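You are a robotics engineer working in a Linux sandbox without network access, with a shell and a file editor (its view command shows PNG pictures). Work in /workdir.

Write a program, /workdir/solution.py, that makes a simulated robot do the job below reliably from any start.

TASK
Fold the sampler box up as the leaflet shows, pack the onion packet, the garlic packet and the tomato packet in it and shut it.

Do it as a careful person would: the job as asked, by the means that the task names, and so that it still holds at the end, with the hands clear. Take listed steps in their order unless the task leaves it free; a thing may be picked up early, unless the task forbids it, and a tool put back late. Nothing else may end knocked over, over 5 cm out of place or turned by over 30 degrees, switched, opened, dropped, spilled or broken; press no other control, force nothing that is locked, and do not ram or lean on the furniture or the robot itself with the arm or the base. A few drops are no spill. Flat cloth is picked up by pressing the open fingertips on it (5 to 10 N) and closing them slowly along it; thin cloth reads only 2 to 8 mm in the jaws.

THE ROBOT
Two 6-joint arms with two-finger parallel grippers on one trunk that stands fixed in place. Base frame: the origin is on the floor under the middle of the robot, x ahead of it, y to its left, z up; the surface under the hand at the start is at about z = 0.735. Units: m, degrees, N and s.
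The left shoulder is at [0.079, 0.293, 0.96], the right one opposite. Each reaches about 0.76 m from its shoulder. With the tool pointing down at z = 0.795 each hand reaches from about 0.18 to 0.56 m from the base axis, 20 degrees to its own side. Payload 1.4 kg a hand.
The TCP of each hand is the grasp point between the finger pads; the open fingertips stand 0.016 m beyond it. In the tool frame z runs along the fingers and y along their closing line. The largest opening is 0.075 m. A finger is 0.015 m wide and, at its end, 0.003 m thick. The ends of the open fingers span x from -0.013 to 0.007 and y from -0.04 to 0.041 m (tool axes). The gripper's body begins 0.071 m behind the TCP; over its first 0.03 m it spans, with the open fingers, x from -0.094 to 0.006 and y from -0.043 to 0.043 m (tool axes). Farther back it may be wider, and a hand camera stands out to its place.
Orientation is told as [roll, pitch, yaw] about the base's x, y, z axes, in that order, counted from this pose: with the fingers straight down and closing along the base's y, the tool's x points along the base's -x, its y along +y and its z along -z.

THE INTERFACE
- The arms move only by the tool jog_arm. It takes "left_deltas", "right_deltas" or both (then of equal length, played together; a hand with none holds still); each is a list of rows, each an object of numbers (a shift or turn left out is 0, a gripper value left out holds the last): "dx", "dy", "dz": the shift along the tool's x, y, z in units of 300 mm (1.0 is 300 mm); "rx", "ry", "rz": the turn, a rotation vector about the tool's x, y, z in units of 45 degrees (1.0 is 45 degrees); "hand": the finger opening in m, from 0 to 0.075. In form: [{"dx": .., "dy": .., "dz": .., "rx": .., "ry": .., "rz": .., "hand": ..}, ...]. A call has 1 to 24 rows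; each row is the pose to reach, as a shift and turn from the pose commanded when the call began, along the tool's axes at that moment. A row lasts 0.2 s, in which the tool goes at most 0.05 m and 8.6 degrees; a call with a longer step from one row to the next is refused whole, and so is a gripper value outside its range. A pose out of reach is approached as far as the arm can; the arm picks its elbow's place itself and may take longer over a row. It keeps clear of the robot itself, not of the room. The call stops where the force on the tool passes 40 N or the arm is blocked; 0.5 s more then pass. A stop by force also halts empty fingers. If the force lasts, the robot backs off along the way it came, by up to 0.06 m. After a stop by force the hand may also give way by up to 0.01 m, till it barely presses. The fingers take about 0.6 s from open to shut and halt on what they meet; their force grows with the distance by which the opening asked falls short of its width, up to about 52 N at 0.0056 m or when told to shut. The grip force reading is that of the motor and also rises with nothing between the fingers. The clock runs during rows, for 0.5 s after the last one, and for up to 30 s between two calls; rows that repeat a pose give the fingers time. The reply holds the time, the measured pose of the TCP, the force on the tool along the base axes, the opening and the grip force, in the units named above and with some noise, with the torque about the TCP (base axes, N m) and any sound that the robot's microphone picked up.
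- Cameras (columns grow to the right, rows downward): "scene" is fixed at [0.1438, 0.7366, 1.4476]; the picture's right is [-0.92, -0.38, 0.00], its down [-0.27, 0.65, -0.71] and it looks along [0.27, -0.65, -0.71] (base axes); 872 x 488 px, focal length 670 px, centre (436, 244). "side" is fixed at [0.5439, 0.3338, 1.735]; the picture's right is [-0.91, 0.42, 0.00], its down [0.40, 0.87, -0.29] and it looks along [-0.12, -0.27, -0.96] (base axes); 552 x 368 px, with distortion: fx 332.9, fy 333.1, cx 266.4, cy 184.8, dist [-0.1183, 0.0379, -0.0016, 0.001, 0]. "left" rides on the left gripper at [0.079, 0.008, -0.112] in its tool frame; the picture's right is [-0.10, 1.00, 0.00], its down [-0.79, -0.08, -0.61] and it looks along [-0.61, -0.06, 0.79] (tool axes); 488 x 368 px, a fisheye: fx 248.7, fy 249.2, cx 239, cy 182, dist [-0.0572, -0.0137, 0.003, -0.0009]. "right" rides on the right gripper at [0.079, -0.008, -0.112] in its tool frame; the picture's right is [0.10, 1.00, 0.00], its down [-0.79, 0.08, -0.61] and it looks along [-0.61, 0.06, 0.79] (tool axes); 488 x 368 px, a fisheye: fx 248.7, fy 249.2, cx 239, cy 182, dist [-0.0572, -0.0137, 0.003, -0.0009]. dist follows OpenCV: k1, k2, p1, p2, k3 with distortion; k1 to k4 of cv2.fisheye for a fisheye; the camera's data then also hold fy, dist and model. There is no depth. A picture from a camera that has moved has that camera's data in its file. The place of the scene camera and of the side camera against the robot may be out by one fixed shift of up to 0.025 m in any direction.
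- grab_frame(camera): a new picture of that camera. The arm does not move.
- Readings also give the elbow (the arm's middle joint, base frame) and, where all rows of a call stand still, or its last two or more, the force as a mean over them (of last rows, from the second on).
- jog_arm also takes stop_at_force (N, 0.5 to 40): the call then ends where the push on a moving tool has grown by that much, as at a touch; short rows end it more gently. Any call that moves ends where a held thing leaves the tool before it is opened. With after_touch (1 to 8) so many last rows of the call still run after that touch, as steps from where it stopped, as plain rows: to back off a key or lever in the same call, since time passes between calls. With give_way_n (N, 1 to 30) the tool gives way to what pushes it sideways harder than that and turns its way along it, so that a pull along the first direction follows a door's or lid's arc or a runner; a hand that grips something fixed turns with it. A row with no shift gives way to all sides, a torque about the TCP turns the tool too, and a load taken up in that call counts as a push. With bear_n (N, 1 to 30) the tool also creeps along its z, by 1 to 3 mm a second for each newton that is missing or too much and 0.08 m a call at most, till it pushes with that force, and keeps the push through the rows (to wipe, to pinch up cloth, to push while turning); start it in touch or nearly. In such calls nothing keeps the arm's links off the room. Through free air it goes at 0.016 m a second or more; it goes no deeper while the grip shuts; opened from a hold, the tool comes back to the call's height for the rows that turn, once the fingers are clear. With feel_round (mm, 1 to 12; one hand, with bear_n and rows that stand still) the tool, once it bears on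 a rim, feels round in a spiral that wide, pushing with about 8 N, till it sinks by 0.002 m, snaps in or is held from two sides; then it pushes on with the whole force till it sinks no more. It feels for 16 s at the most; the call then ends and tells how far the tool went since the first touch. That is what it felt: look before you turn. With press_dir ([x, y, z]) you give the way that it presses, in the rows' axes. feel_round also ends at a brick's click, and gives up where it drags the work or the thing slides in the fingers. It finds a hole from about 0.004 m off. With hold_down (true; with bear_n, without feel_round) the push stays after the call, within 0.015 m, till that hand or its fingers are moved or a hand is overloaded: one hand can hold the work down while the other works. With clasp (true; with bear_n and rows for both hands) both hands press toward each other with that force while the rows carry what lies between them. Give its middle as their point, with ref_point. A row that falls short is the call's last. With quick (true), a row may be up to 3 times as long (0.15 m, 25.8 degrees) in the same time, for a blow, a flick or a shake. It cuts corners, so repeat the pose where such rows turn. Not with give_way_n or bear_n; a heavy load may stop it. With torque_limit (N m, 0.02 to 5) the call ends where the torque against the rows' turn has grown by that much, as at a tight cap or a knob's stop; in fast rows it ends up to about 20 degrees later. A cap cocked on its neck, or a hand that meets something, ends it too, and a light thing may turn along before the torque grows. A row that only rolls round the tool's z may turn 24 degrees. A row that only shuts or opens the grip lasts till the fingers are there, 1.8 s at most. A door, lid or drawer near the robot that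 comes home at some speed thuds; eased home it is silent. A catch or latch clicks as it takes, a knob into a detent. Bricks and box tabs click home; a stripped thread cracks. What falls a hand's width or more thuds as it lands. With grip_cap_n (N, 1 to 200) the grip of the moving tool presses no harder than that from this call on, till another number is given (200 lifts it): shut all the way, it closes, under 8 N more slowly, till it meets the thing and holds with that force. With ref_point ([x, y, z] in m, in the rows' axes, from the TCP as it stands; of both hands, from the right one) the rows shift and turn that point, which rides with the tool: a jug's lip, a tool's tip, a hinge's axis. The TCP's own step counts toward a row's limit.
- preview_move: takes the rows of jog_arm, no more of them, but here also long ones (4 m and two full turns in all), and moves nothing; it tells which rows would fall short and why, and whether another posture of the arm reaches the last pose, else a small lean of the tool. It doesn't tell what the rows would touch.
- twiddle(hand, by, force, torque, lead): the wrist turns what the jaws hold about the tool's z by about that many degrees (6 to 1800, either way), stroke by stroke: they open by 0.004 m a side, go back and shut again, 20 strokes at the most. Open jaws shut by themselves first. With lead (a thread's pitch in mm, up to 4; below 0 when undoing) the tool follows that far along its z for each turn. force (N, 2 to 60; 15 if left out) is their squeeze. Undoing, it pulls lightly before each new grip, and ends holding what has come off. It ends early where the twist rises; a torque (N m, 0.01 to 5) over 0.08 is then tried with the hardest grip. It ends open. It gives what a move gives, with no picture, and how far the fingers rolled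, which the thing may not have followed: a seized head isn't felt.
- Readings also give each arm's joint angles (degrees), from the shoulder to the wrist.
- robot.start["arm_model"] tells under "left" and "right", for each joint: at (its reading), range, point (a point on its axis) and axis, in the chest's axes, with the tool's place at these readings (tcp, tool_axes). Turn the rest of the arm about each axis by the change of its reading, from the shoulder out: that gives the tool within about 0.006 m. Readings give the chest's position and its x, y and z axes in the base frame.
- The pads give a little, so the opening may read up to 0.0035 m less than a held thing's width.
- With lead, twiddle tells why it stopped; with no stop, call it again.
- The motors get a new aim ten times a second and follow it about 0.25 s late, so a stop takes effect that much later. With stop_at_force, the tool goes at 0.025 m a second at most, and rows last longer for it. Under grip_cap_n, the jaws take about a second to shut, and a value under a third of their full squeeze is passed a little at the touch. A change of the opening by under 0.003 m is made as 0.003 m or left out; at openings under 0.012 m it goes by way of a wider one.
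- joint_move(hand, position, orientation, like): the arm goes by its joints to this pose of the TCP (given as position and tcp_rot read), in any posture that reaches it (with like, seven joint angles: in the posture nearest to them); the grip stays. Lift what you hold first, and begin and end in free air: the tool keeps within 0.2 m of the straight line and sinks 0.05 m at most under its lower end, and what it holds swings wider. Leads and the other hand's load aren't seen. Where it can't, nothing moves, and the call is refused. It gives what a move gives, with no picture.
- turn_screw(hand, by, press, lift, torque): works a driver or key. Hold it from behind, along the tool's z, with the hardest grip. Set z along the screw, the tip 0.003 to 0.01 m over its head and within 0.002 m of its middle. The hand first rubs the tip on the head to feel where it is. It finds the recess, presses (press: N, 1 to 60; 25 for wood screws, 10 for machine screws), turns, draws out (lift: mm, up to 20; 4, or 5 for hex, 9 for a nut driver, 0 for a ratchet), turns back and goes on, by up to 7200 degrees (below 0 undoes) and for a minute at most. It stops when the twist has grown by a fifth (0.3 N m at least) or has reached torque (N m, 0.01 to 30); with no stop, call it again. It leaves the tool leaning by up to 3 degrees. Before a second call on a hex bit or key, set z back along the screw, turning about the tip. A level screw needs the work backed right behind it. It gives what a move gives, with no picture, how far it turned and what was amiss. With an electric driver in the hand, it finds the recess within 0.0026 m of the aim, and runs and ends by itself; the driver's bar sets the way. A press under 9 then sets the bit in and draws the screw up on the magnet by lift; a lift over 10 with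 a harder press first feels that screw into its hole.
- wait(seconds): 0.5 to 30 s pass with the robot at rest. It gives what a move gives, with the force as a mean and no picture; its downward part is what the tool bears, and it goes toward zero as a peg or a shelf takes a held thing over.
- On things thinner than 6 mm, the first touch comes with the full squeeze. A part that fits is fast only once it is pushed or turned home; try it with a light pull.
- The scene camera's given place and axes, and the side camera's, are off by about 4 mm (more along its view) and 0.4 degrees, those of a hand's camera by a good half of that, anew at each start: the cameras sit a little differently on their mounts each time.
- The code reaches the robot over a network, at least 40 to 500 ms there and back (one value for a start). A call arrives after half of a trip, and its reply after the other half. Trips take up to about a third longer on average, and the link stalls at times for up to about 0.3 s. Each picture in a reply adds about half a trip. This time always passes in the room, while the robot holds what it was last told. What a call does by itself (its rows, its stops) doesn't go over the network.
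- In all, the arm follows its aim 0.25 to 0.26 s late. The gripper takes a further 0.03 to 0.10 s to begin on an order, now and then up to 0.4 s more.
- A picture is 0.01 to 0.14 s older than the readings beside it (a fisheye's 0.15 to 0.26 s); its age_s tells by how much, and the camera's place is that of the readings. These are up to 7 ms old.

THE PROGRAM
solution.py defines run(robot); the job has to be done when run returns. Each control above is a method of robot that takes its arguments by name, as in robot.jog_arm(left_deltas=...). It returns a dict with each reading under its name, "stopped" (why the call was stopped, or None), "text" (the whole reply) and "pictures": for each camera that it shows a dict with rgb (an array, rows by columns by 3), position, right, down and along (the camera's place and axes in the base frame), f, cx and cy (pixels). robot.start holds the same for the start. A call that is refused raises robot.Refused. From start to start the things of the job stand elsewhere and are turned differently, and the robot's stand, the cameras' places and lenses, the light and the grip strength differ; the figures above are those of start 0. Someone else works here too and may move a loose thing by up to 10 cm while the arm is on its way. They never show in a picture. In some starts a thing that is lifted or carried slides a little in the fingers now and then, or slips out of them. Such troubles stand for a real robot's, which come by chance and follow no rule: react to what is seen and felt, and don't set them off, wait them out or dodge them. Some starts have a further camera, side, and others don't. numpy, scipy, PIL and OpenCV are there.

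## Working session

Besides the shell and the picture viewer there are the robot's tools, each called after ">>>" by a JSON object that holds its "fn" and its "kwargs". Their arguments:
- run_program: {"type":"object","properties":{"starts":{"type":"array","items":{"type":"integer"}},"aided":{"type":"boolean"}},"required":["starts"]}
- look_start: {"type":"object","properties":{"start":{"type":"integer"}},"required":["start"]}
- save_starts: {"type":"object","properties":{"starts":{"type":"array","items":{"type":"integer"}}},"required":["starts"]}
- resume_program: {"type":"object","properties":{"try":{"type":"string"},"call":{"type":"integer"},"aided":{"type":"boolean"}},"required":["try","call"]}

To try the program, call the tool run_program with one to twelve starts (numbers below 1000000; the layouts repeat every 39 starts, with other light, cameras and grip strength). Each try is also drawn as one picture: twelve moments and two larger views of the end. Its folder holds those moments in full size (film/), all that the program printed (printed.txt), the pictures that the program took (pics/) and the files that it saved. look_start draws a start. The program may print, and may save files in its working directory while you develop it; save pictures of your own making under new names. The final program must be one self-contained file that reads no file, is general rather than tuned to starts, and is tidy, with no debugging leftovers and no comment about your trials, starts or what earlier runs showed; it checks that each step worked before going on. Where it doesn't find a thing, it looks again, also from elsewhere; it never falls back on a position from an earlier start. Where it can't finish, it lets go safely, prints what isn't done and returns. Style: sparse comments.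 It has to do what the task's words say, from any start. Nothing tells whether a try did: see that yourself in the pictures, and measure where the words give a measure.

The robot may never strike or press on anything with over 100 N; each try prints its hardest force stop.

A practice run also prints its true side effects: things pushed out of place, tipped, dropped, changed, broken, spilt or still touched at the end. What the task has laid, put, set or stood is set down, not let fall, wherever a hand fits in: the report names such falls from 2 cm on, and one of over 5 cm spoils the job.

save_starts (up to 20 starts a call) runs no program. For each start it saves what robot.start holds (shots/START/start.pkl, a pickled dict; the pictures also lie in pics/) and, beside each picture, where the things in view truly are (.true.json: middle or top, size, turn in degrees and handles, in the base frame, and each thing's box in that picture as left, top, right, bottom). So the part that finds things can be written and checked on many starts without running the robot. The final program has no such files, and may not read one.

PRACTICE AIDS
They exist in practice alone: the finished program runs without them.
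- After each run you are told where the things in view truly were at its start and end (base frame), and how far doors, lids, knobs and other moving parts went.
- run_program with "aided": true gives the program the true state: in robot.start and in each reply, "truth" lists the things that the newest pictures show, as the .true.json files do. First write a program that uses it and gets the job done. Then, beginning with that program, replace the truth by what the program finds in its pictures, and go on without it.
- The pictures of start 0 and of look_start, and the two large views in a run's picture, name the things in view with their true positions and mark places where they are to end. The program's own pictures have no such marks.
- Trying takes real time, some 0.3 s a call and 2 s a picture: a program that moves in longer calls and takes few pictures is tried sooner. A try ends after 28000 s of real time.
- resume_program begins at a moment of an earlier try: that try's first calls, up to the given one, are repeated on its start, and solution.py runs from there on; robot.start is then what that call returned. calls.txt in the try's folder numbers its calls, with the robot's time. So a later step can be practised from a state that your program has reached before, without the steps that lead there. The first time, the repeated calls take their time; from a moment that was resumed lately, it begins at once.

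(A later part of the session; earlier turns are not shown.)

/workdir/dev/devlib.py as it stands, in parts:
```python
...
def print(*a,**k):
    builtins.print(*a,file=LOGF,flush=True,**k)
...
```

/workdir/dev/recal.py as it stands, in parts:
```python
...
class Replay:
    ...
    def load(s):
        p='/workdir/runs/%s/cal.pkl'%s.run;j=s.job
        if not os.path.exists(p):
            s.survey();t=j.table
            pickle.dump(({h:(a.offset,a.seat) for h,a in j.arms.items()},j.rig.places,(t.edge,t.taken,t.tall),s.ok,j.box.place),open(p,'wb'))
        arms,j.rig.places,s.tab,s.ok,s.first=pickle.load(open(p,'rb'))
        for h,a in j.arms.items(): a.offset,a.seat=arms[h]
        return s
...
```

```bash
cd /workdir/dev; cat f_crew.py; sed -n 1,20p d_moves.py; sed -n 1,10p g_job.py
```

```text
# ---------------------------------------------------------------- getting about

VIEWS = ((0, 0.2, (0, 0)), (70, 0.13, (5, 15)), (-70, 0.13, (5, -15)), (0, 0.11, (20, 0)))


def facing(arm, point):
    """Axes over a point with y toward the arm's foot and z up."""
    y = unit(np.r_[arm.points[0, :2] - point[:2], 0])
    return pose(np.column_stack([np.cross(y, EZ), y, EZ]), point)


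class Crew:
    """Both hands at the table: where things are, and how the arms get about between them."""

    def __init__(self, robot):
        self.rig = Rig(robot)
        self.arms = self.rig.arms
        self.box = self.table = self.laden = None
        self.packets, self.packed, self.extra, self.setbacks = {}, {}, {}, []
        self.parks = {h: pose(rot(EZ, s * 5) @ DOWN, (0.3, s * 0.33, TABLE + 0.24)) for h, s in zip(HANDS, (1, -1))}

    def room_for(self, hand, T, jaw):
        """Clearances of an arm in free air: from the table, its joints' limits, tall things and the card, and that of its load."""
        spare, spheres = limb(self.arms[hand], T, jaw)
        rooms = [(spheres[..., 9:, :] @ [0, 0, 1, -1]).min(-1) - TABLE - 0.03, (spare - 3) / 800]
        if self.table:
            rooms.append(self.table.overhead(spheres))
        if self.box:
            rooms.append(arm_off_card(self.box, T, jaw, spheres) - 0.008)
        if hand == self.laden:
            rooms.append(off_card(self.box, carry(T, TIP[None]), 0.06))
        return np.stack(rooms, -1)

    def stops(self, hand, start, end):
        """Joint angles at which an arm may halt: the two ends, its park, and each end lifted, swung out and drawn in."""
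        arm = self.arms[hand]
        park = posture(arm, self.parks[hand])[0] - arm.offset
        stops = [start, end, park]
        for q in (start, end):
            lifted, spare, _ = posture(arm, shifted(arm.fk(q), 0.07 * EZ))
            stops += [lifted] * int(spare > 3) + [q + np.radians([swing, -14, 0, 6, 0, 0]) for swing in (0, -25)] + [np.r_[q[0], park[1:4], q[4:]]]
        return np.array(stops[:2] + [np.clip(q, arm.limits[:, 0] + 0.08, arm.limits[:, 1] - 0.08) for q in stops[2:]])

    def route(self, stops, jaws, barred):
        """The shortest clear row of stops for both arms."""
        @lru_cache(maxsize=None)
        def leg(k, i, j):
            arm = self.arms[HANDS[k]]
            T = arm.fk(np.linspace(stops[k][i], stops[k][j], 20) + arm.offset)
            room = self.room_for(HANDS[k], T, jaws[k])
            return limb(arm, T, jaws[k])[1], (room > np.minimum(0, np.minimum(room[0] * (i < 2), room[-1] * (j < 2))) - 0.002).all()
        left, right = (np.abs(s[:, None] - s).max(-1) for s in stops)
        left, right = left[:, None, :, None], right[None, :, None, :]
        length = np.maximum(left, right) + 0.2 * (left + right)
        least = min(0.03, *(apart(leg(0, i, i)[0][0], leg(1, i, i)[0][0]) for i in (0, 1))) - 0.003
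        queue, done = [(0, 0, [(0, 0)], True)], set()
        while queue:
            _, cost, route, checked = heapq.heappop(queue)
            here = route[-1]
            if here in done:
                continue
            if not checked:
                (A, free_a), (B, free_b) = (leg(k, route[-2][k], here[k]) for k in (0, 1))
                between = apart(A, B)
                if free_a and free_b and between.min() > least and route[-2:] not in barred:
                    cost += 30 * np.maximum(0.07 - between, 0).mean()
                    heapq.heappush(queue, (cost + length[here][1, 1], cost, route, True))
            elif here == (1, 1):
                return route
            else:
                done.add(here)
                for node, step in np.ndenumerate(length[here] + cost + 0.1):
                    heapq.heappush(queue, (step + length[node][1, 1], step, route + [node], False))
        raise Trouble('no clear way for the arms')

    def travel(self, **goals):
        """Bring hands to Ways in free air, round each other and over the card."""
        arms, barred = list(self.arms.values()), []
        if self.box and any(hand_off_card(self.box, way.T, way.jaw) < -0.001 for way in goals.values()):
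            raise Trouble('the box is in the way')
        ends = [arm.reaching(goals[h].T, posture(arm, goals[h].T)[0]) if h in goals else arm.q_goal for h, arm in self.arms.items()]
        grips = [goals[h].grip if h in goals and h != self.laden else arm.jaw for h, arm in self.arms.items()]
        stops = [self.stops(arm.name, arm.q_goal, end) for arm, end in zip(arms, ends)]

        def along(route, k, shares):
            return [stops[k][a[k]] + (stops[k][b[k]] - stops[k][a[k]]) * s for a, b in zip(route, route[1:]) for s in shares(a, b)]

        def allowed(route):
            shares = np.linspace(0, 1, 24 // (len(route) - 1) + 1)[1:]
            return self.rig.allowed(**{arm.name: [Way(arm.fk(q + arm.offset)) for q in along(route, k, lambda a, b: shares)] for k, arm in enumerate(arms)})

        def eased(a, b):
            span = max(np.abs((stops[k][b[k]] - stops[k][a[k]]) * [14, 14, 11, 8.5, 8.5, 8.5]).max() for k in (0, 1))
            s = np.linspace(0, 1, int(span) + 3)[1:]
            return s + 0.6 * s * (1 - s) * (2 * s - 1)
        while True:
            route = self.route(stops, [max(arm.opening, grip) for arm, grip in zip(arms, grips)], barred)
            if allowed(route):
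                break
            if len(barred) > 7:
                raise Trouble('no clear way for the arms')
            end = next((n for n in range(2, len(route)) if not allowed(route[:n])), len(route))
            barred.append(route[end - 2:end])
        for arm in arms:
            arm.lag = LAG.copy()
        self.rig.follow({arm.name: [(q, grips[k], np.zeros(6)) for q in along(route, k, eased)] for k, arm in enumerate(arms)})
        for arm in arms:
            if arm.synced and np.greater(gap(arm.tool, arm.goal), (0.02, 5)).any():
                self.rig.jump(arm.name, arm.goal)

    def may_visit(self, hand, poses):
        """Whether the robot would take a hand straight to the first of some poses and on through the others."""
        arm = self.arms[hand]
        before = arm.fk(np.linspace(arm.q_goal + arm.offset, posture(arm, poses[0])[0], 8)[1:-1])
        return self.rig.allowed(**{hand: [Way(T) for T in (*before, *poses)]})

    def park(self):
        self.travel(**{h: Way(self.parks[h], 0.075) for h in HANDS})

    def recover(self):
        """Open the hands unless one carries a packet, draw them off whatever they touch, and park them."""
        for h, arm in self.arms.items():
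            for step in range(5):
                low = arm.tool[2, 3] < TABLE + 0.13
                with contextlib.suppress(Trouble):
                    if low and step == 0 and 0.0015 < arm.opening < 0.07 and h != self.laden:
                        self.rig.move(0.08, squeeze=200, **{h: [Way(arm.tool, min(arm.opening + 0.02 + 0.05 * (arm.opening > 0.014), 0.075))] * 2})
                    elif low and step:
                        way = Way(arm.tool, arm.jaw)
                        self.rig.move(0.08, **{h: [way.back(0.04) if self.rig.allowed(**{h: [way.back(0.04)]}) else way.free(0.03 * EZ)]})
        for _ in range(3):
            with contextlib.suppress(Trouble):
                self.park()
                break
        for h, arm in self.arms.items():
            if not arm.synced or gap(arm.tool, self.parks[h])[0] > 0.05:
                with contextlib.suppress(Trouble):
                    self.rig.jump(h, shifted(self.parks[h], 0.01 * EZ))

    # ------------------------------------------------------------ looking

    def viewpoint(self, hand, point, roll=0, height=0.17, lean=(0, 0), avoid=None):
        """A pose in easy reach from which a hand's camera has the point well in its picture."""
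        arm = self.arms[hand]
        frame = facing(arm, point)
        options = []
        for back, out, rise in itertools.product(np.arange(0, 0.4, 0.02), (0, 12, 24), (0, 0.05)):
            R = leaning(frame, 90 + roll, lean[0] + out, lean[1])
            options.append((back + out / 300 + 2 * rise, pose(R, point + (height + rise) * EZ + (back + 0.3 * height - 0.03) * frame[:3, 1])))
        T = np.array([T for _, T in options])
        spare, spheres = limb(arm, T, 0.075)
        room = self.room_for(hand, T, 0.075).min(-1)
        score = np.minimum(spare, 12) / 20 - [c for c, _ in options] + 10 * np.minimum(room - 0.01, 0) - (room < 0)
        if avoid is not None:
            score += 20 * np.minimum(apart(spheres, avoid) - 0.07, 0)
        return Way(T[score.argmax()], 0.075)

    def gaze(self, point, hands=HANDS, **how):
        """Pictures of a point from the hands, which go where they see it; the nearer hand has the first choice."""
        goals, avoid = {h: Way(self.parks[h], 0.075) for h in HANDS}, None
        for h in sorted(hands, key=lambda h: np.linalg.norm(self.arms[h].points[0] - point)):
            if len(hands) == 1:
                avoid = limb(self.arms[other(h)], self.parks[other(h)], 0.075)[1]
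            view = self.viewpoint(h, point, avoid=avoid, **how)
            spheres = limb(self.arms[h], view.T, 0.075)[1]
            if avoid is None or apart(spheres, avoid) > 0.06:
                goals[h], avoid = view, spheres
        try:
            self.travel(**goals)
        except Trouble:
            self.recover()
        return [self.rig.picture(h) for h in hands]

    def survey(self):
        """Find the blank, and take from views of it how the arms and cameras truly stand."""
        rig, arms = self.rig, list(self.arms.values())
        for h, arm in self.arms.items():
            rig.jump(h, shifted(arm.tool, 0.01 * EZ))
        near = [rig.picture(h) for h in HANDS]
        self.park()
        for _ in range(3):
            fixed, cams = [[rig.picture(c)] for c in rig.cameras], []
            self.box = locate(near + [shots[0] for shots in fixed], Box.lying(0.4, 0.1, 0), range(-180, 180, 6), 0.6)
            for h in HANDS:
                for roll, height, lean in VIEWS:
                    cams += self.gaze(carry(self.box.T, mm(0, 50, 0)), [h], roll=roll, height=height, lean=lean)
                for c, shots in zip(rig.cameras, fixed):
                    shots.append(rig.picture(c))
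            cams = [max(shots, key=lambda cam: support([cam], self.box)[1] * (1.3 if cam is shots[0] else 1)) for shots in fixed] + cams
            self.box = fit(cams, self.box, (), (*FAR, 2), sway=(0.0015, 0.005), arms=arms)
            if min(agreement(cams[-4:], self.box), agreement(cams[-8:-4], self.box)) > 0.6:
                break
            for arm in arms:
                arm.offset, arm.seat = np.zeros(6), np.eye(4)
            self.park()
            near = [rig.picture(h) for h in HANDS]
        else:
            raise Trouble('the blank is not to be seen')
        rig.places = {c: cam.T for c, cam in zip(rig.cameras, cams)}
        self.packets = {name: find_packet(cams, name, (0.48, -0.15), 0.36, 0.004)[0] for name in PACKETS}
        self.packets = {name: self.seek(name) for name in PACKETS}
        self.table = map_table(cams, self.box, self.packets.values())

    def seek(self, name):
        """Where a packet lies: looked for where it was, then all over the table from several places."""
        spots = [self.packets.get(name, self.box.T)[:3, 3], self.box.T[:3, 3], *(np.array([0.45, y, TABLE]) for y in (-0.3, -0.1, 0.1, 0.3))]
        for spot, roll in zip(spots * 2, [0] * len(spots) + [60] * len(spots)):
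            cams = self.gaze(spot, ['left' if spot[1] > 0.05 else 'right'], roll=roll)
            packet, score = find_packet(cams, name, spot, 0.16)
            if score > 0.45:
                if self.table is None or self.table.at(self.table.tray, packet[:3, 3]):
                    return packet
                return find_packet(cams, name, packet[:3, 3], 0.03, height=TABLE + 0.002)[0]
        raise Trouble('the %s packet is not to be seen' % name)

    def track(self, name):
        """Find a packet, and note how far along the box it lies or else where it is on the table.
        One that was let go in the box and shows nowhere else has tipped over in there."""
        try:
            packet = self.packets[name] = self.seek(name)
        except Trouble:
            if name in self.packed:
                return
            raise
        x, y, _ = carry(inv(self.box.T), packet[:3, 3])
        self.packed.pop(name, None)
        if abs(x) < 0.082 and abs(y - 0.003) < 0.042:
            self.packed[name] = 1000 * x
            del self.packets[name]
        elif self.box.cast(packet[:3, 3] + EZ, packet[None, :3, 3]).min() == np.inf:
            self.table.add(tray_under([packet]))

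    def mind_packets(self):
        """Bring the map up to date with the packets that lie outside the box."""
        if self.packets:
            cams = self.gaze(np.mean([packet[:3, 3] for packet in self.packets.values()], 0), ['right'])
        for name, known in list(self.packets.items()):
            packet, score = find_packet(cams, name, known[:3, 3], 0.03)
            if score < 0.35 or gap(packet, known)[0] > 0.015:
                self.track(name)

    def measure(self, spans):
        """Find the box anew, with the creases that may have moved within their spans."""
        cams, height = [self.rig.picture(c) for c in HANDS], max(0.17, self.box.cloud()[:, 2].max() - TABLE + 0.075)
        for roll in (0, 50, -50):
            cams += self.gaze(self.box.cloud(list(spans) or ['floor']).mean(0) * [1, 1, 0] + TABLE * EZ, roll=roll, height=height)
            cams += [self.rig.picture(c) for c in self.rig.cameras]
            share, box = read_box(cams, self.box, spans)
            if share < 0.75:
                moved = locate(cams[-2 - len(self.rig.cameras):], box, box.place[2] + np.arange(-42, 43, 6), 0.18 + abs(roll) / 300)
                share, box = max((share, box), read_box(cams, moved, spans), key=lambda found: found[0])
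            if share > 0.6:
                self.box = read_lid(cams, box) if 'lid' in spans and box.slope('lid') > LID_DOWN else box
                return
            cams = []
        raise Trouble('the box is not to be made out')

    # ------------------------------------------------------------ running strokes

    def ill_luck(self, place):
        """How often the present step has failed with the box at or near a place."""
        return sum(np.exp(-np.sum((shift_to(failed, place) / [0.06, 0.06, 25]) ** 2)) for failed in self.setbacks)

    def approach(self, task):
        """Bring the hands over the start of the best stroke, and aim it by a last look."""
        trusted = False
        for _ in range(8):
            G, options = planar(self.box.place), task.options(self, self.box.place, 4)
            if not options:
                break
            _, hand, i, hold = options[int(self.ill_luck(self.box.place) + 0.5) % len(options)]
            helper = Way(self.parks[other(hand)], 0.075) if hold is None else Way(shifted(G @ hold, 0.06 * EZ))
            try:
                self.travel(**{hand: task.strokes[i][0][0].moved(G).free(0.045 * EZ), other(hand): helper})
            except Trouble:
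                self.setbacks.append(self.box.place)
                self.recover()
                continue
            share, box = read_box([self.rig.picture(c) for c in (hand, 'scene')], self.box, {})
            if share < 0.6 and not trusted:
                self.measure({})
                trusted = gap(G, planar(self.box.place))[0] < 0.01
                continue
            distance, angle = gap(G, planar(box.place))
            if share > 0.6 or distance < 0.01:
                self.box = box
                if distance + angle / 300 > 0.02:
                    continue
            G, paths = planar(self.box.place), []
            for leg in task.strokes[i]:
                paths.append({hand: [way.moved(G) for way in leg]})
                if hold is not None:
                    paths[-1][other(hand)] = [task.holds.beside(hold, way).moved(G) for way in leg]
            whole = {h: [way for path in paths for way in path[h]] for h in paths[0]}
            if self.rig.allowed(**{h: [ways[0].free(0.012 * EZ), *ways[::len(ways) // 22 + 1], ways[-1].free(0.035 * EZ)] for h, ways in whole.items()}):
                return hand, task.strokes[i], paths
            self.setbacks.append(self.box.place)
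        raise Trouble('no way to get at the %s' % task.name)

    def perform(self, task):
        hand, legs, paths = self.approach(task)
        off = self.box.T[:3, :3] @ task.holds.off if task.holds else 0
        self.rig.move(**legs[0].options, **{h: [ways[0] if h == hand else ways[0].free(off)] for h, ways in paths[0].items()})
        for h, (way,) in paths[0].items():
            self.arms[h].learn()
            if h != hand:
                self.rig.move(0.08, **{h: [way.but(force=0.2 * way.force, speed=0.015), way]})
        for leg, path in zip(legs[1:], paths[1:]):
            if not (leg.unless and leg.unless(self.rig, self.arms[hand])):
                self.run(hand, leg, path, task.persist)
        self.rig.move(0.12, **{h: [ways[-1].free(z * EZ) for z in ((0.015, 0.035) if h == hand else (0, 0.06))] for h, ways in paths[-1].items()})
        if not self.arms[hand].synced:
            self.recover()

    def run(self, hand, leg, path, persist):
        pushes = {hand: -EZ, **({other(hand): unit(path[other(hand)][-1].force)} if leg[-1].aid else {})}
        self.extra = {h: self.extra.get(h, 0) * bool(leg.firm) for h in pushes}

        def follow(first, retries=3 * persist):
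            more = {h: self.extra[h] * pushes[h] if h in pushes else 0 for h in path}
            try:
                self.rig.move(**{'speed': 0.06, **leg.options}, **{h: [w.but(force=w.force + more[h]) for w in ways[first:]] for h, ways in path.items()})
            except Trouble as trouble:
                if not retries or 'left the tool' not in str(trouble):
                    raise
                follow(max(first, np.argmin([gap(way.T, self.arms[hand].tool)[0] for way in path[hand]])), retries - 1)
        follow(0)
        for _ in range(4 if leg.firm else 0):
            short = {h: (carry(path[h][-1].T, path[h][-1].at) - carry(self.arms[h].tool, path[h][-1].at)) @ pushes[h] for h in pushes}
            extra = {h: np.clip(self.extra[h] + 190 * short[h], -max(path[h][-1].force @ pushes[h], 0), leg.firm)
                     for h in pushes if not -0.004 < short[h] < 0.003}
            if all(abs(extra[h] - self.extra[h]) < 0.3 for h in extra):
                break
            self.extra.update(extra)
            follow(len(leg) - 1)
        if leg.rest:
            self.rig.rest(leg.rest)
        if leg.finds and not leg.finds[0] < self.arms[hand].opening < leg.finds[1]:
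            raise Trouble('the %s hand missed its grip' % hand)

    def slide(self, route):
        """Bring the box along a route, or a part of it; tells whether there was a way."""
        for count in (9, 7, 5, 3):
            task = slide_task(self.box, route[:count])
            if task.options(self, self.box.place):
                self.perform(task)
                self.box = Box.lying(*route[count - 1], self.box.angles)
                self.measure({})
                return True
        return False

    def routes(self, tasks, now):
        """Routes to places at which a task would cost less than now."""
        searches = [(now - 0.15, *COARSE)] if now < 1.6 else [(1.45, *COARSE), (min(now - 0.15, 2.4), *FINE)]
        for search in searches:
            routes = (route_to(self.table, self.box, place) for place in stations(self, tasks, *search))
            yield from itertools.islice((route for route in routes if route is not None), 10)

    def crowded(self):
        """Whether the box, which creeps under the strokes, has come up against something and could be led away."""
        return bool(handles(self.box)) and self.table.at(self.table.room, self.box.cloud()).min() < 0.008

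    def prepare(self, tasks):
        """The task that goes best, after the box has been brought to where one goes well."""
        if not tasks:
            raise Trouble('it is out of reach')
        for good in (0.9, 1.3, 1.8, 2.5):
            now = min(task.cost(self, self.box.place) for task in tasks) + self.ill_luck(self.box.place) / 4 + 0.9 * self.crowded()
            if now < good:
                break
            for n, route in enumerate(self.routes(tasks, now)):
                if n == 0 and good == 0.9:
                    self.mind_packets()
                    route = route_to(self.table, self.box, route[-1])
                if route is not None and self.slide(route):
                    break
            else:
                break
        return min(tasks, key=lambda task: task.cost(self, self.box.place))


# ---------------------------------------------------------------- strokes
# A stroke is a list of Legs. It is laid out for a box at the origin, and begins and ends in free air.

class Leg(list):
    """Ways that are run in one go. `rest`: seconds to stay after them; `finds`: the range in which the opening must
    then lie; `unless(rig, arm)`: whether to leave them out; `firm`: press harder, by up to that many newtons, or
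    softer, until the hand is where it should be."""

    def __init__(self, ways, rest=0, finds=None, unless=None, firm=0, **options):
        super().__init__(ways)
        self.rest, self.finds, self.unless, self.firm, self.options = rest, finds, unless, firm, options


def leaning(frame, yaw, out=0, side=0):
    """Tool axes for fingers that point down a frame's z, with the hand leaning toward its y and its x."""
    turn = np.radians(yaw)
    return frame[:3, :3] @ axes([-np.tan(np.radians(side)), -np.tan(np.radians(out)), -1], [np.cos(turn), np.sin(turn), 0])



# ---------------------------------------------------------------- the job

EARS = [name for name in NAMES if 'ear' in name]
WINGS = [name for name in NAMES if 'wing' in name]


class Job(Crew):
    def mishap(self, trouble):
```

```bash
cd /workdir/dev; cat devlib.py; echo ------; cat thaw2.py; echo ------; cat mk.sh; ls; grep -n "class Packing" -B1 -A32 e_plan.py; grep -n "class Task" -A48 e_plan.py
```

```text
import pickle,builtins,time,zlib
SHORT={'left side':'LS','right side':'RS','left back ear':'LB','right back ear':'RB','left front ear':'LF','right front ear':'RF','front wall':'F','wall top':'T','inner wall':'I','back wall':'B','lid':'L','left lid wing':'LW','right lid wing':'RW','lid flap':'P'}
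TRUTH={};FRESH=[]
I=lambda v:','.join(str(int(round(x))) for x in v)
def tangles(): return {n:TRUTH['sampler box '+n]['now'] for n in SHORT if 'sampler box '+n in TRUTH}
def tbox():
    t=TRUTH['sampler box'];return Box.lying(*t['centre'][:2],t['yaw'],{**dict.fromkeys(SHORT,0.),**tangles()})
def astr(a): return ' '.join(f'{SHORT[k]}{round(v)}'+'?'*('sampler box '+k not in FRESH) for k,v in a.items() if abs(v)>=1)
def show(rig,tag,hands=HANDS):
    b=TRUTH.get('sampler box')
    print(tag,astr(tangles()),'|',b and I(list(np.array(b['centre'])*1000)+[b['yaw'],b['tilt']]),*['%s e%s'%(h[0].upper(),I((rig.arms[h].tool-rig.arms[h].goal)[:3,3]*1000)) for h in hands])
LOG=[];CAMS=[];CREW=[]
_init=Crew.__init__
def init(self,robot):
    _init(self,robot);CREW[:]=[self]
Crew.__init__=init
_take=Rig.take
def take(self,reply):
    r=_take(self,reply)
    TRUTH.update({t['name']:t for t in reply.get('truth',[])});FRESH[:]=[t['name'] for t in reply.get('truth',[])]
    LOG.append(dict(r={k:v for k,v in reply.items() if k not in('pictures',)},arms={h:dict(q=a.q,qc=a.q_cmd,qg=a.q_goal,way=a.way,w=a.wrench,tool=a.tool,goal=a.goal,jaw=a.jaw) for h,a in self.arms.items()},box=CREW and CREW[0].box and (CREW[0].box.place.tolist(),{k:float(v) for k,v in CREW[0].box.angles.items()})))
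    return r
Rig.take=take
_picture=Rig.picture
def picture(self,camera):
    c=_picture(self,camera)
    CAMS.append(dict(name=camera,T=c.T.copy(),links=c.links,mount=getattr(c,'mount',None),truth=dict(TRUTH),t=self.reply['t']))
    return c
Rig.picture=picture
LOGF=open('log.txt','w')
def print(*a,**k):
    builtins.print(*a,file=LOGF,flush=True,**k)
def run(robot):
    import traceback
    np.set_printoptions(precision=1,suppress=True,linewidth=200)
    TRUTH.update({t['name']:t for t in robot.start.get('truth',[])})
    try: main(robot)
    except Exception: print(traceback.format_exc()[-900:])
    finally: pickle.dump((dict(robot.start,pictures=None),LOG,CAMS,MEAS),open('log.pkl','wb'))
def resume(robot,live=False):
    crew=Job(robot);d=STATES[min(STATES,key=lambda t:abs(t-robot.start['t']))]
    if TRUTH: TRUTH.update({**d['truth'],**TRUTH})
    crew.rig.reply=robot.start;crew.before=tangles()
    for h,arm in crew.arms.items(): arm.offset,arm.seat=np.array(d[h][0]),np.array(d[h][1])
    crew.rig.places={k:np.array(v) for k,v in d['places'].items()};crew.box=Box.lying(*d['place'],d['angles']);crew.packets={k:np.array(v) for k,v in d['packets'].items()};crew.rig.clicks=d['clicks'];crew.packed=d.get('packed',{})
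    tall=np.arange(260)[:,None]>=np.array(d['tall'])[None];crew.table=Table(d['edge'],np.unpackbits(np.frombuffer(zlib.decompress(d['low']),np.uint8)).reshape(260,400)>0,tall)
    for h,arm in crew.arms.items():
        a=d['arms'][h];arm.q_cmd,arm.q_goal,arm.way,arm.wrench=(np.array(a[k]) for k in ('qc','qg','way','w'));arm.cmd=arm.fk(arm.q_cmd);arm.synced=True;arm.jaw=a['jaw'] or (arm.opening>.02)*arm.opening
    mark(crew,'r')
    return crew
def mark(crew,tag):
    d={h:(a.offset.tolist(),a.seat.tolist()) for h,a in crew.arms.items()};d.update(places={k:v.tolist() for k,v in crew.rig.places.items()},place=crew.box.place.tolist(),angles={k:float(v) for k,v in crew.box.angles.items()})
    t=crew.table;d.update(packets={k:v.tolist() for k,v in crew.packets.items()},clicks=crew.rig.clicks,packed={k:float(v) for k,v in crew.packed.items()},edge=float(t.edge),tall=(260-t.tall.sum(0)).tolist(),low=zlib.compress(np.packbits(t.taken&~t.tall).tobytes()))
    open('state_%s.py'%tag,'w').write('STATE=%r\n'%d);print('mark',tag,'t',crew.rig.reply['t'])
_approach=Crew.approach
def approach(crew,task):
    t0=time.process_time();hand,legs,paths=r=_approach(crew,task);Rb=crew.box.T[:3,:3];T=paths[1][hand][0].T;hold=paths[0].get(other(hand),[None])[0];crew.before=tangles()
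    print('>',task.name,hand,'z',I(T[:3,2]@Rb*100),'x',I(T[:3,0]@Rb*100),'hold',hold and I(carry(inv(crew.box.T)@hold.T,TIP)*1000),'err',I(shift_to(tbox().place,crew.box.place)*[1e3,1e3,1]) if TRUTH else '','t',crew.rig.reply['t'],'cpu %.1f'%(time.process_time()-t0))
    return r
Crew.approach=approach
_run=Crew.run;VERBOSE=[0]
def run_leg(crew,hand,leg,path,persist):
    n=len(LOG)
    try: _run(crew,hand,leg,path,persist)
    finally:
        if VERBOSE[0]>1: [crew.rig.picture(c) for c in (other(hand),'scene')]
        arm,w,Rb=crew.arms[hand],path[hand][-1],crew.box.T[:3,:3];now=tangles()
        snd=[l for e in LOG[n:] for l in e['r']['text'].splitlines() if 'heard' in l]
        snd+=['LEFT' for e in LOG[n:] if persist and 'left the tool' in str(e['r']['stopped'])]
        if VERBOSE[0] or snd: print('   jaw %.1f/%.1f g%.0f'%(arm.opening*1e3,w.jaw*1e3,crew.rig.reply[hand+'_grip_force']),'e',I((carry(arm.tool,w.at)-carry(w.T,w.at))@Rb*1e3),'F',I(arm.force@Rb),'x',I(crew.extra.values()),'lag',round(gap(arm.seen,arm.cmd)[0]*1e3),astr({k:v for k,v in now.items() if abs(v-crew.before.get(k,0))>2}),*snd,*(['aid e',I((carry(crew.arms[other(hand)].tool,TIP)-carry(path[other(hand)][-1].T,TIP))@Rb*1e3),'box',I((tbox().T[:3,3]-crew.box.T[:3,3])@Rb*1e3),TRUTH['sampler box']['tilt']] if leg[-1].aid else []))
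Crew.run=run_leg
_slide=Crew.slide
def slide_(crew,target):
    v=VERBOSE[0];VERBOSE[0]=0;r=_slide(crew,target);VERBOSE[0]=v
    if r: print('  slid',r,I(target[-1]*[1e3,1e3,1]),'->',I(crew.box.place*[1e3,1e3,1]))
    return r
Crew.slide=slide_

GIVEN={};DEFAULT=[90.];CHEAT=[0];MEAS=[]
_measure=Job.measure
def measure(crew,spans,*a,**k):
    n=len(CAMS);before=crew.box;t0=time.process_time();_measure(crew,spans,*a,**k);b=crew.box
    MEAS.append(dict(cams=list(range(n,len(CAMS))),place=before.place,angles=before.angles,spans=spans,got=b.angles,truth=dict(TRUTH),t=crew.rig.reply['t']))
    if not TRUTH: return print('  =',' '.join('%s%.0f'%(SHORT[k],b.angles[k]) for k in spans),I(b.place*[1e3,1e3,1]))
    t=tbox();bad={k:v for k,v in t.angles.items() if abs(v-b.angles[k])>6}
    print('  =',' '.join('%s%.0f/%.0f'%(SHORT[k],b.angles[k],t.angles[k]) for k in spans),'| off:',' '.join('%s%.0f/%.0f'%(SHORT[k],b.angles[k],v) for k,v in bad.items() if k not in spans),'|',I(t.place*[1e3,1e3,1]),'err',I(shift_to(t.place,b.place)*[1e3,1e3,1]),'tilt',TRUTH['sampler box']['tilt'],'cpu %.1f'%(time.process_time()-t0))
    if CHEAT[0]: crew.box=b.bent(bad)
Job.measure=measure
_recover=Job.recover
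def recover(crew):
    import sys,traceback;e=sys.exc_info()[1]
    if e is not None and not isinstance(e,Trouble): print('BUG',traceback.format_exc()[-700:])
    print('!',str(e).replace('out of reach, approached as far as the arm can','').replace('; the commanded pose is now the measured one','')[:120],astr(tangles()),'t',crew.rig.reply['t']);_recover(crew)
Job.recover=recover
_read=read_box
def read_box(cams,box,spans):
    r=_read(cams,box,spans)
    if r[0]<.75: print('  share %.2f'%r[0],len(cams),I(r[1].place*[1e3,1e3,1]),TRUTH and I(tbox().place*[1e3,1e3,1]))
    return r
def tpacket(n):
    t=TRUTH[n+' packet'];return pose(rot(EZ,t['yaw']),np.array(t['centre'])-.01*EZ)
_seek=Job.seek
def seek(crew,n):
    r=_seek(crew,n)
    if TRUTH: print('  seen',n,I(carry(inv(crew.box.T),r[:3,3])*1e3),'true',I(carry(inv(tbox().T),tpacket(n)[:3,3])*1e3),round(wrap(TRUTH[n+' packet']['yaw']-tbox().place[2])),TRUTH[n+' packet']['tilt'])
    return r
Job.seek=seek
def chain(crew,first=0,last=99):
    for i,step in list(enumerate(crew.steps()))[first:last]:
        amiss=crew.carry_out(step)
        if amiss: raise amiss
        mark(crew,str(i))
    crew.recover();crew.rig.rest(10);crew.rig.picture('scene');TRUTH and show(crew.rig,'end',[])
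def resume2(robot):
    p=np.array(robot.grab_frame(camera='scene')['pictures']['scene']['position']);d=min(STATES.values(),key=lambda d:np.abs(p-d['scene']).max());print(d['run'])
    crew=Job(robot);crew.rig.reply=robot.start;crew.rig.cameras=list(d['places'])
    for h,arm in crew.arms.items(): arm.offset,arm.seat=np.array(d[h][0]),np.array(d[h][1])
    crew.rig.places={k:np.array(v) for k,v in d['places'].items()};crew.rig.clicks=1
    tall=np.arange(260)[:,None]>=np.array(d['tall'])[None];crew.table=Table(d['edge'],np.unpackbits(np.frombuffer(zlib.decompress(d['low']),np.uint8)).reshape(260,400)>0,tall)
    for h,arm in crew.arms.items(): crew.rig.jump(h,shifted(arm.tool,.01*EZ))
    for c in ('left','right',*crew.rig.cameras):
        TRUTH.update({t['name']:t for t in robot.grab_frame(camera=c).get('truth',[])})
    t=TRUTH.get('sampler box') or TRUTH['sampler box inside'];TRUTH.setdefault('sampler box',dict(t,centre=t.get('centre',t.get('top')),tilt=0))
    crew.box=Box.lying(*TRUTH['sampler box']['centre'][:2],t['yaw'],{**dict.fromkeys(SHORT,DEFAULT[0]),**GIVEN,**tangles()});crew.before=tangles()
    crew.measure({});return crew
------
# states for resuming tries of a final build, keyed by the left arm's model reading
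from recal import *
import zlib
out={}
for run in sys.argv[1:]:
    r=Replay(run).load();j=r.job;edge,taken,tall=r.tab
    d={h:(a.offset.tolist(),a.seat.tolist()) for h,a in j.arms.items()}
    d.update(places={k:v.tolist() for k,v in j.rig.places.items()},edge=float(edge),tall=(260-tall.sum(0)).tolist(),low=zlib.compress(np.packbits(taken&~tall).tobytes()),scene=list(j.rig.robot.start['pictures']['scene']['position']),run=run)
    out[run]=d
open('/workdir/dev/st.py','w').write('STATES=%r\n'%out)
------
#!/bin/bash
cd /workdir/dev; cat [a-g]_*.py devlib.py "$@" > ../solution.py; python3 -m py_compile ../solution.py && rm -rf ../__pycache__
__pycache__
a_core.py
b_box.py
bak122
c_reach.py
c_table.py
cmp.py
conv.py
crop.py
d1.txt
d2.txt
d_moves.py
devlib.py
dry.py
ds.pkl
ds.py
ds2.pkl
ds2.py
e_plan.py
ed.py
ev.py
ev2.py
ev3.py
ev4.py
ev5.py
f_crew.py
fin.py
fin2.py
g_job.py
ht.py
la.py
last.sh
lay.py
lays.pkl
lays.py
lg.sh
m0.py
mk.sh
mont.py
mt.py
off.py
off2.py
old
p1.py
pc.py
pc2.pkl
pc2.py
pc3.py
pc4.py
pc5.py
pk.py
pw.py
rd.py
recal.py
s11_a.py
s11_back.py
s11_bears.py
s11_click.py
s11_ears.py
s11_flap.py
s11_inner.py
s11_lift.py
s11_pack.py
s11_roll.py
s11_sides.py
s11_survey.py
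s11_wings.py
s4_sides.py
s4_survey.py
sh.py
sm.py
sq.py
st.py
sv.pkl
sv.py
t10.py
t11.py
t12.py
t13.py
t14.py
t15.py
t16.py
t17.py
t18.py
t19.py
t20.py
t21.py
t22.py
t23.py
t24.py
t25.py
t26.py
t27.py
t28.py
t29.py
t30.py
t31.py
t32.py
t33.py
t34.py
t35.py
t36.py
t37.py
t38.py
t39.py
t40.py
t41.py
t42.py
t43.py
t44.py
t45.py
t46.py
t47.py
t48.py
t49.py
t5.py
t7.py
t8.py
t9.py
thaw.py
thaw2.py
tl.py
tray.py
tt.py
tv.py
unused.py
x1.py
x2.py
x3.py
x4.py
x5.py
x6.py
x7.py
x8.py
x9.py
x_roll.py
y1.py
y2.py
y3.py
y4.py
y5.py
z1.py
z2.py
134-
135:class Packing(Task):
136-    """Laying a packet in the box, which has to stand clear of the hand that fetches it at the pose `take`."""
137-
138-    def __init__(self, strokes, hand, packet, take):
139-        super().__init__(['floor', 'left side', 'right side'], strokes, hands=[hand])
140-        self.take, self.fetching = take, shifted(packet @ take, np.outer([0, 0.04, 0.08], EZ))
141-
142-    def options(self, crew, place, limit=2.5):
143-        spheres = limb(crew.arms[self.hands[0]], self.fetching, 0.075)[1]
144-        clear = arm_off_card(Box.lying(*place, crew.box.angles), self.fetching, 0.075, spheres).min() > 0.015
145-        return super().options(crew, place, limit) if clear else []
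146-
147-
148-def nip_task(box, name, top, stalled=False):
149-    box, touch = box.home, [name, PANELS[name].parent]
150-    if name == 'inner wall':
151-        box, touch = box.bent({'wall top': 0, name: box.slope(name) - box.angles['front wall']}), touch + ['front wall']
152-    if box.angles[name] < 4.5:
153-        return Task(touch, nips(break_crease, box.bent({name: 0}), name), outward=0.6 * PANELS[name].out)
154-    if stalled and 8 < box.angles[name] < 25:
155-        kinds = [(0, top, 0.85, True), (0.3, top, 0.66, True)]
156-    else:
157-        kinds = [(0, top), (0.6, 130, 0.42)] if 'side' in name and box.angles[name] < 62 else [(0, top)]
158-    strokes = [(cost + more, legs) for more, *how in kinds for cost, legs in nips(fold_over, box, name, *how)]
159-    return Task(touch, strokes, outward=0.25 * PANELS[name].out)
160-
161-
162-def ear_task(box, name, top):
163-    rest, radius, strokes = box.angles[name], 1000 * PANELS[name].depth - 11, []
164-    if rest < 30:
165-        for end, a, b, flip in itertools.product((148, 125, 90) if 'back' in name else (125, 90), (-10, 20), (-10, 12, 30), (1, -1)):
166-            cost = (a / 70) ** 2 + (b / 80) ** 2 + abs(a - b) / 200 + max(125 - end, 0) / 60
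167-            strokes.append((cost, twist_ear(box.home, name, radius, (a, b), flip, end)))
57:class Task:
58-    """Strokes that would each do one step, and the ways in which the other hand may hold the box meanwhile.
59-    `outward` is a direction that had better not point away from the arm; with `persist` a stroke goes on when the
60-    card slides between the fingers."""
61-
62-    def __init__(self, touch, strokes, holds=None, hands=HANDS, outward=(0, 0, 0), persist=False):
63-        self.name, self.hands, self.outward, self.persist, self.strokes, costs, keys = touch[0], hands, outward, persist, [], [], []
64-        for cost, legs in strokes:
65-            ways = [way for leg in legs for way in leg]
66-            clear = min(hand_off_card(w.box, w.T, w.jaw, touch=touch) for w in ways[1::2])
67-            if clear > 0.002:
68-                self.strokes.append(legs)
69-                costs.append(cost + 0.6 * max(1 - clear / 0.012, 0) ** 2)
70-                work = [way for leg in legs[2:-1] for way in leg]
71-                far = max(work, key=lambda w: gap(ways[1].T, w.T)[1] / 300 + gap(ways[1].T, w.T)[0])
72-                keys.append([ways[0].free(0.045 * EZ), ways[-1].free(0.035 * EZ), ways[1], work[len(work) // 4],
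73-                             work[len(work) // 2], far, max(work, key=lambda w: np.linalg.norm(w.force))])
74-        self.costs, self.rated, self.pairs = np.array(costs), {}, {}
75-        self.T, self.wrench = (np.array([[getattr(w, k) for w in ways] for ways in keys]) for k in ('T', 'wrench'))
76-        if keys:
77-            self.jaws = np.array([min(w.jaw + 0.025, keys[0][2].jaw) for w in keys[0]])
78-            aided = [w for w in ways if w.aid]
79-            self.aided = aided and [max(aided, key=lambda w: w.aid[0][2]), max(aided, key=lambda w: np.linalg.norm(w.aid[2]))]
80-            self.holds = holds and holds.cleared([w.box for w in keys[0][2:6]])
81-
82-    def pair_costs(self, i):
83-        """What each hold costs beside one stroke, by the distance between the two hands."""
84-        if i not in self.pairs:
85-            between = apart(balls(self.holds.poses, 0), balls(self.T[i], self.jaws).reshape(-1, 4))
86-            self.pairs[i] = self.holds.costs + crowding(between)
87-        return self.pairs[i]
88-
89-    def options(self, crew, place, limit=2.5):
90-        """For the box at a place: (cost, hand, stroke's number, hold) for the best few strokes, cheapest first."""
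91-        G, found = planar(place), []
92-        for hand in self.hands if self.strokes else ():
93-            arm, T = crew.arms[hand], G @ self.T
94-            near = np.flatnonzero(posture(arm, T)[1].min(1) > 4)
95-            if not len(near):
96-                continue
97-            wrench = (self.wrench[near].reshape(-1, 3) @ G[:3, :3].T).reshape(len(near), -1, 6)
98-            costs, spheres = exerting(arm, T[near], wrench, self.jaws)
99-            costs = costs.max(1) + self.costs[near] + crew.table.hindrance(T[near], spheres[:, :, 0], self.jaws)
100-            radial = (T[near, 2, :3, 3] - arm.points[0]) * [2.5, 2.5, 0]
101-            costs += np.maximum(radial @ G[:3, :3] @ self.outward, 0) * (radial ** 2).sum(1)
102-            ranks = [k for k in np.argsort(costs)[:12 if self.persist else 6] if costs[k] < limit]
103-            helper, holds = crew.arms[other(hand)], self.holds
104-            if not holds:
105-                parked = limb(helper, crew.parks[helper.name], 0.075)[1]
```

```bash
cd /workdir; for d in $(ls -d runs/11[5-9]_* runs/12[0-3]_*); do echo $d $(wc -l < $d/printed.txt); done | tr '\n' ';'; echo; grep -h -i -E "open|grip" runs/12[0-3]_*/printed.txt | head -20
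```

```text
runs/115_start400004 0;runs/116_start400004 21;runs/117_start400004 22;runs/118_start400004 3;runs/119_start400031 0;runs/120_start400031 0;runs/121_start400031 0;runs/122_start400031 0;runs/123_start173 0;runs/123_start186 0;runs/123_start22 0;runs/123_start27 0;runs/123_start3 0;runs/123_start39 0;runs/123_start400031 0;runs/123_start52 0;runs/123_start66 0;
```

```bash
cd /workdir; cat > dev/wd.py <<'E'
import glob,pickle,sys,numpy as np,os
sys.path.insert(0,'/workdir/dev')
W=[]
class U(pickle.Unpickler):
    def find_class(s,m,n):
        try: return super().find_class(m,n)
        except Exception: return type(n,(),{})
for f in sorted(glob.glob('runs/*/log.pkl')):
    n=int(f.split('/')[1].split('_')[0])
    if n<80: continue
    try: L=U(open(f,'rb')).load()[1]
    except Exception as e: continue
    for h in('left','right'):
        o=np.array([e['r'][h+'_opening'] for e in L]);j=np.array([e['arms'][h]['jaw'] for e in L])
        for i in range(2,len(o)-1):
            if j[i-1]==0 and abs(j[i]-.056)<1e-4 and o[i-1]>.04:
                k=i-1
                while j[k-1]==0 and o[k-1]>.04:k-=1
                W.append((o[k]*1e3,o[i-1]*1e3,o[i]*1e3,o[i+1]*1e3,f.split('/')[1]))
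a=np.array([w[:4] for w in W]);print(len(a))
for c in range(4): print(np.percentile(a[:,c],[0,5,25,50,75,90,95,100]).round(1))
for w in sorted(W,key=lambda w:-w[1])[:12]: print(np.round(w[:4],1),w[4])
E
python3 dev/wd.py; tail -30 dev/t49.py; ls shots | tr '\n' ' '
```

```text
108
[51.  51.1 51.4 51.6 51.8 52.4 53.2 54.9]
[51.  51.1 51.4 51.6 51.8 52.3 52.9 54.9]
[54.4 55.2 55.8 56.2 56.3 56.5 56.6 57.1]
[54.4 55.2 55.8 56.2 56.3 56.5 56.6 57.1]
[54.9 54.9 55.8 55.8] 092_start66
[54.4 54.4 55.4 55.4] 094_start187
[54.1 54.1 57.1 57.1] 088_start3
[53.8 53.8 56.9 56.9] 094_start184
[53.6 53.6 56.6 56.6] 094_start120
[53.1 53.1 56.5 56.5] 092_start57
[53.2 52.6 55.3 55.3] 094_start120
[52.8 52.5 54.5 54.5] 088_start3
[52.5 52.5 56.5 56.5] 088_start7
[52.5 52.5 56.3 56.3] 094_start177
[52.3 52.3 56.3 56.3] 094_start120
[52.3 52.3 56.3 56.3] 096_start57
# how far from the park pose the parked right hand stands, in each try (readings only)
import glob,json,os,sys,numpy as np
for d in sorted(glob.glob('/workdir/runs/111_*')+glob.glob('/workdir/runs/09[78]_*')):
    fs=sorted(glob.glob(d+'/pics/*_right.json')+glob.glob(d+'/pics/*_left.json'),key=lambda f:int(os.path.basename(f).split('_')[0]))
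    out=[]
    for h,s in (('left',1),('right',-1)):
        P=[(int(os.path.basename(f).split('_')[0]),json.load(open(f))) for f in fs if h in os.path.basename(f)]
        P=[(n,np.array(j['position']),np.array(j['along'])) for n,j in P]
        P=[p for p in P if np.linalg.norm(p[1]-[.22,s*.32,1.087])<.07 and p[2][0]>.3]
        if len(P)<3: continue
        med=np.median([p[2] for p in P[:5]],0)
        out+=[(h[0],n,round(np.degrees(np.linalg.norm(a-med)))) for n,p,a in P if np.degrees(np.linalg.norm(a-med))>3.5]
    print(os.path.basename(d),len(out),out[:8])
0 1 10 11 118 11978 12 120 121 123 124 125 126 127 128 129 13 13004 131 132 14 15 16 17 18 19 190 191 192 194 196 199 2 20 202 205 208 21 213 217 22 223 2242 23 24 25 26 27 28 29 3 30 30327 31 32 33 34 3457 35 351066 36 37 38 39 39523 4 400004 400031 400034 5 5070 585037 6 7 780449 8 8231 9 97523 
```

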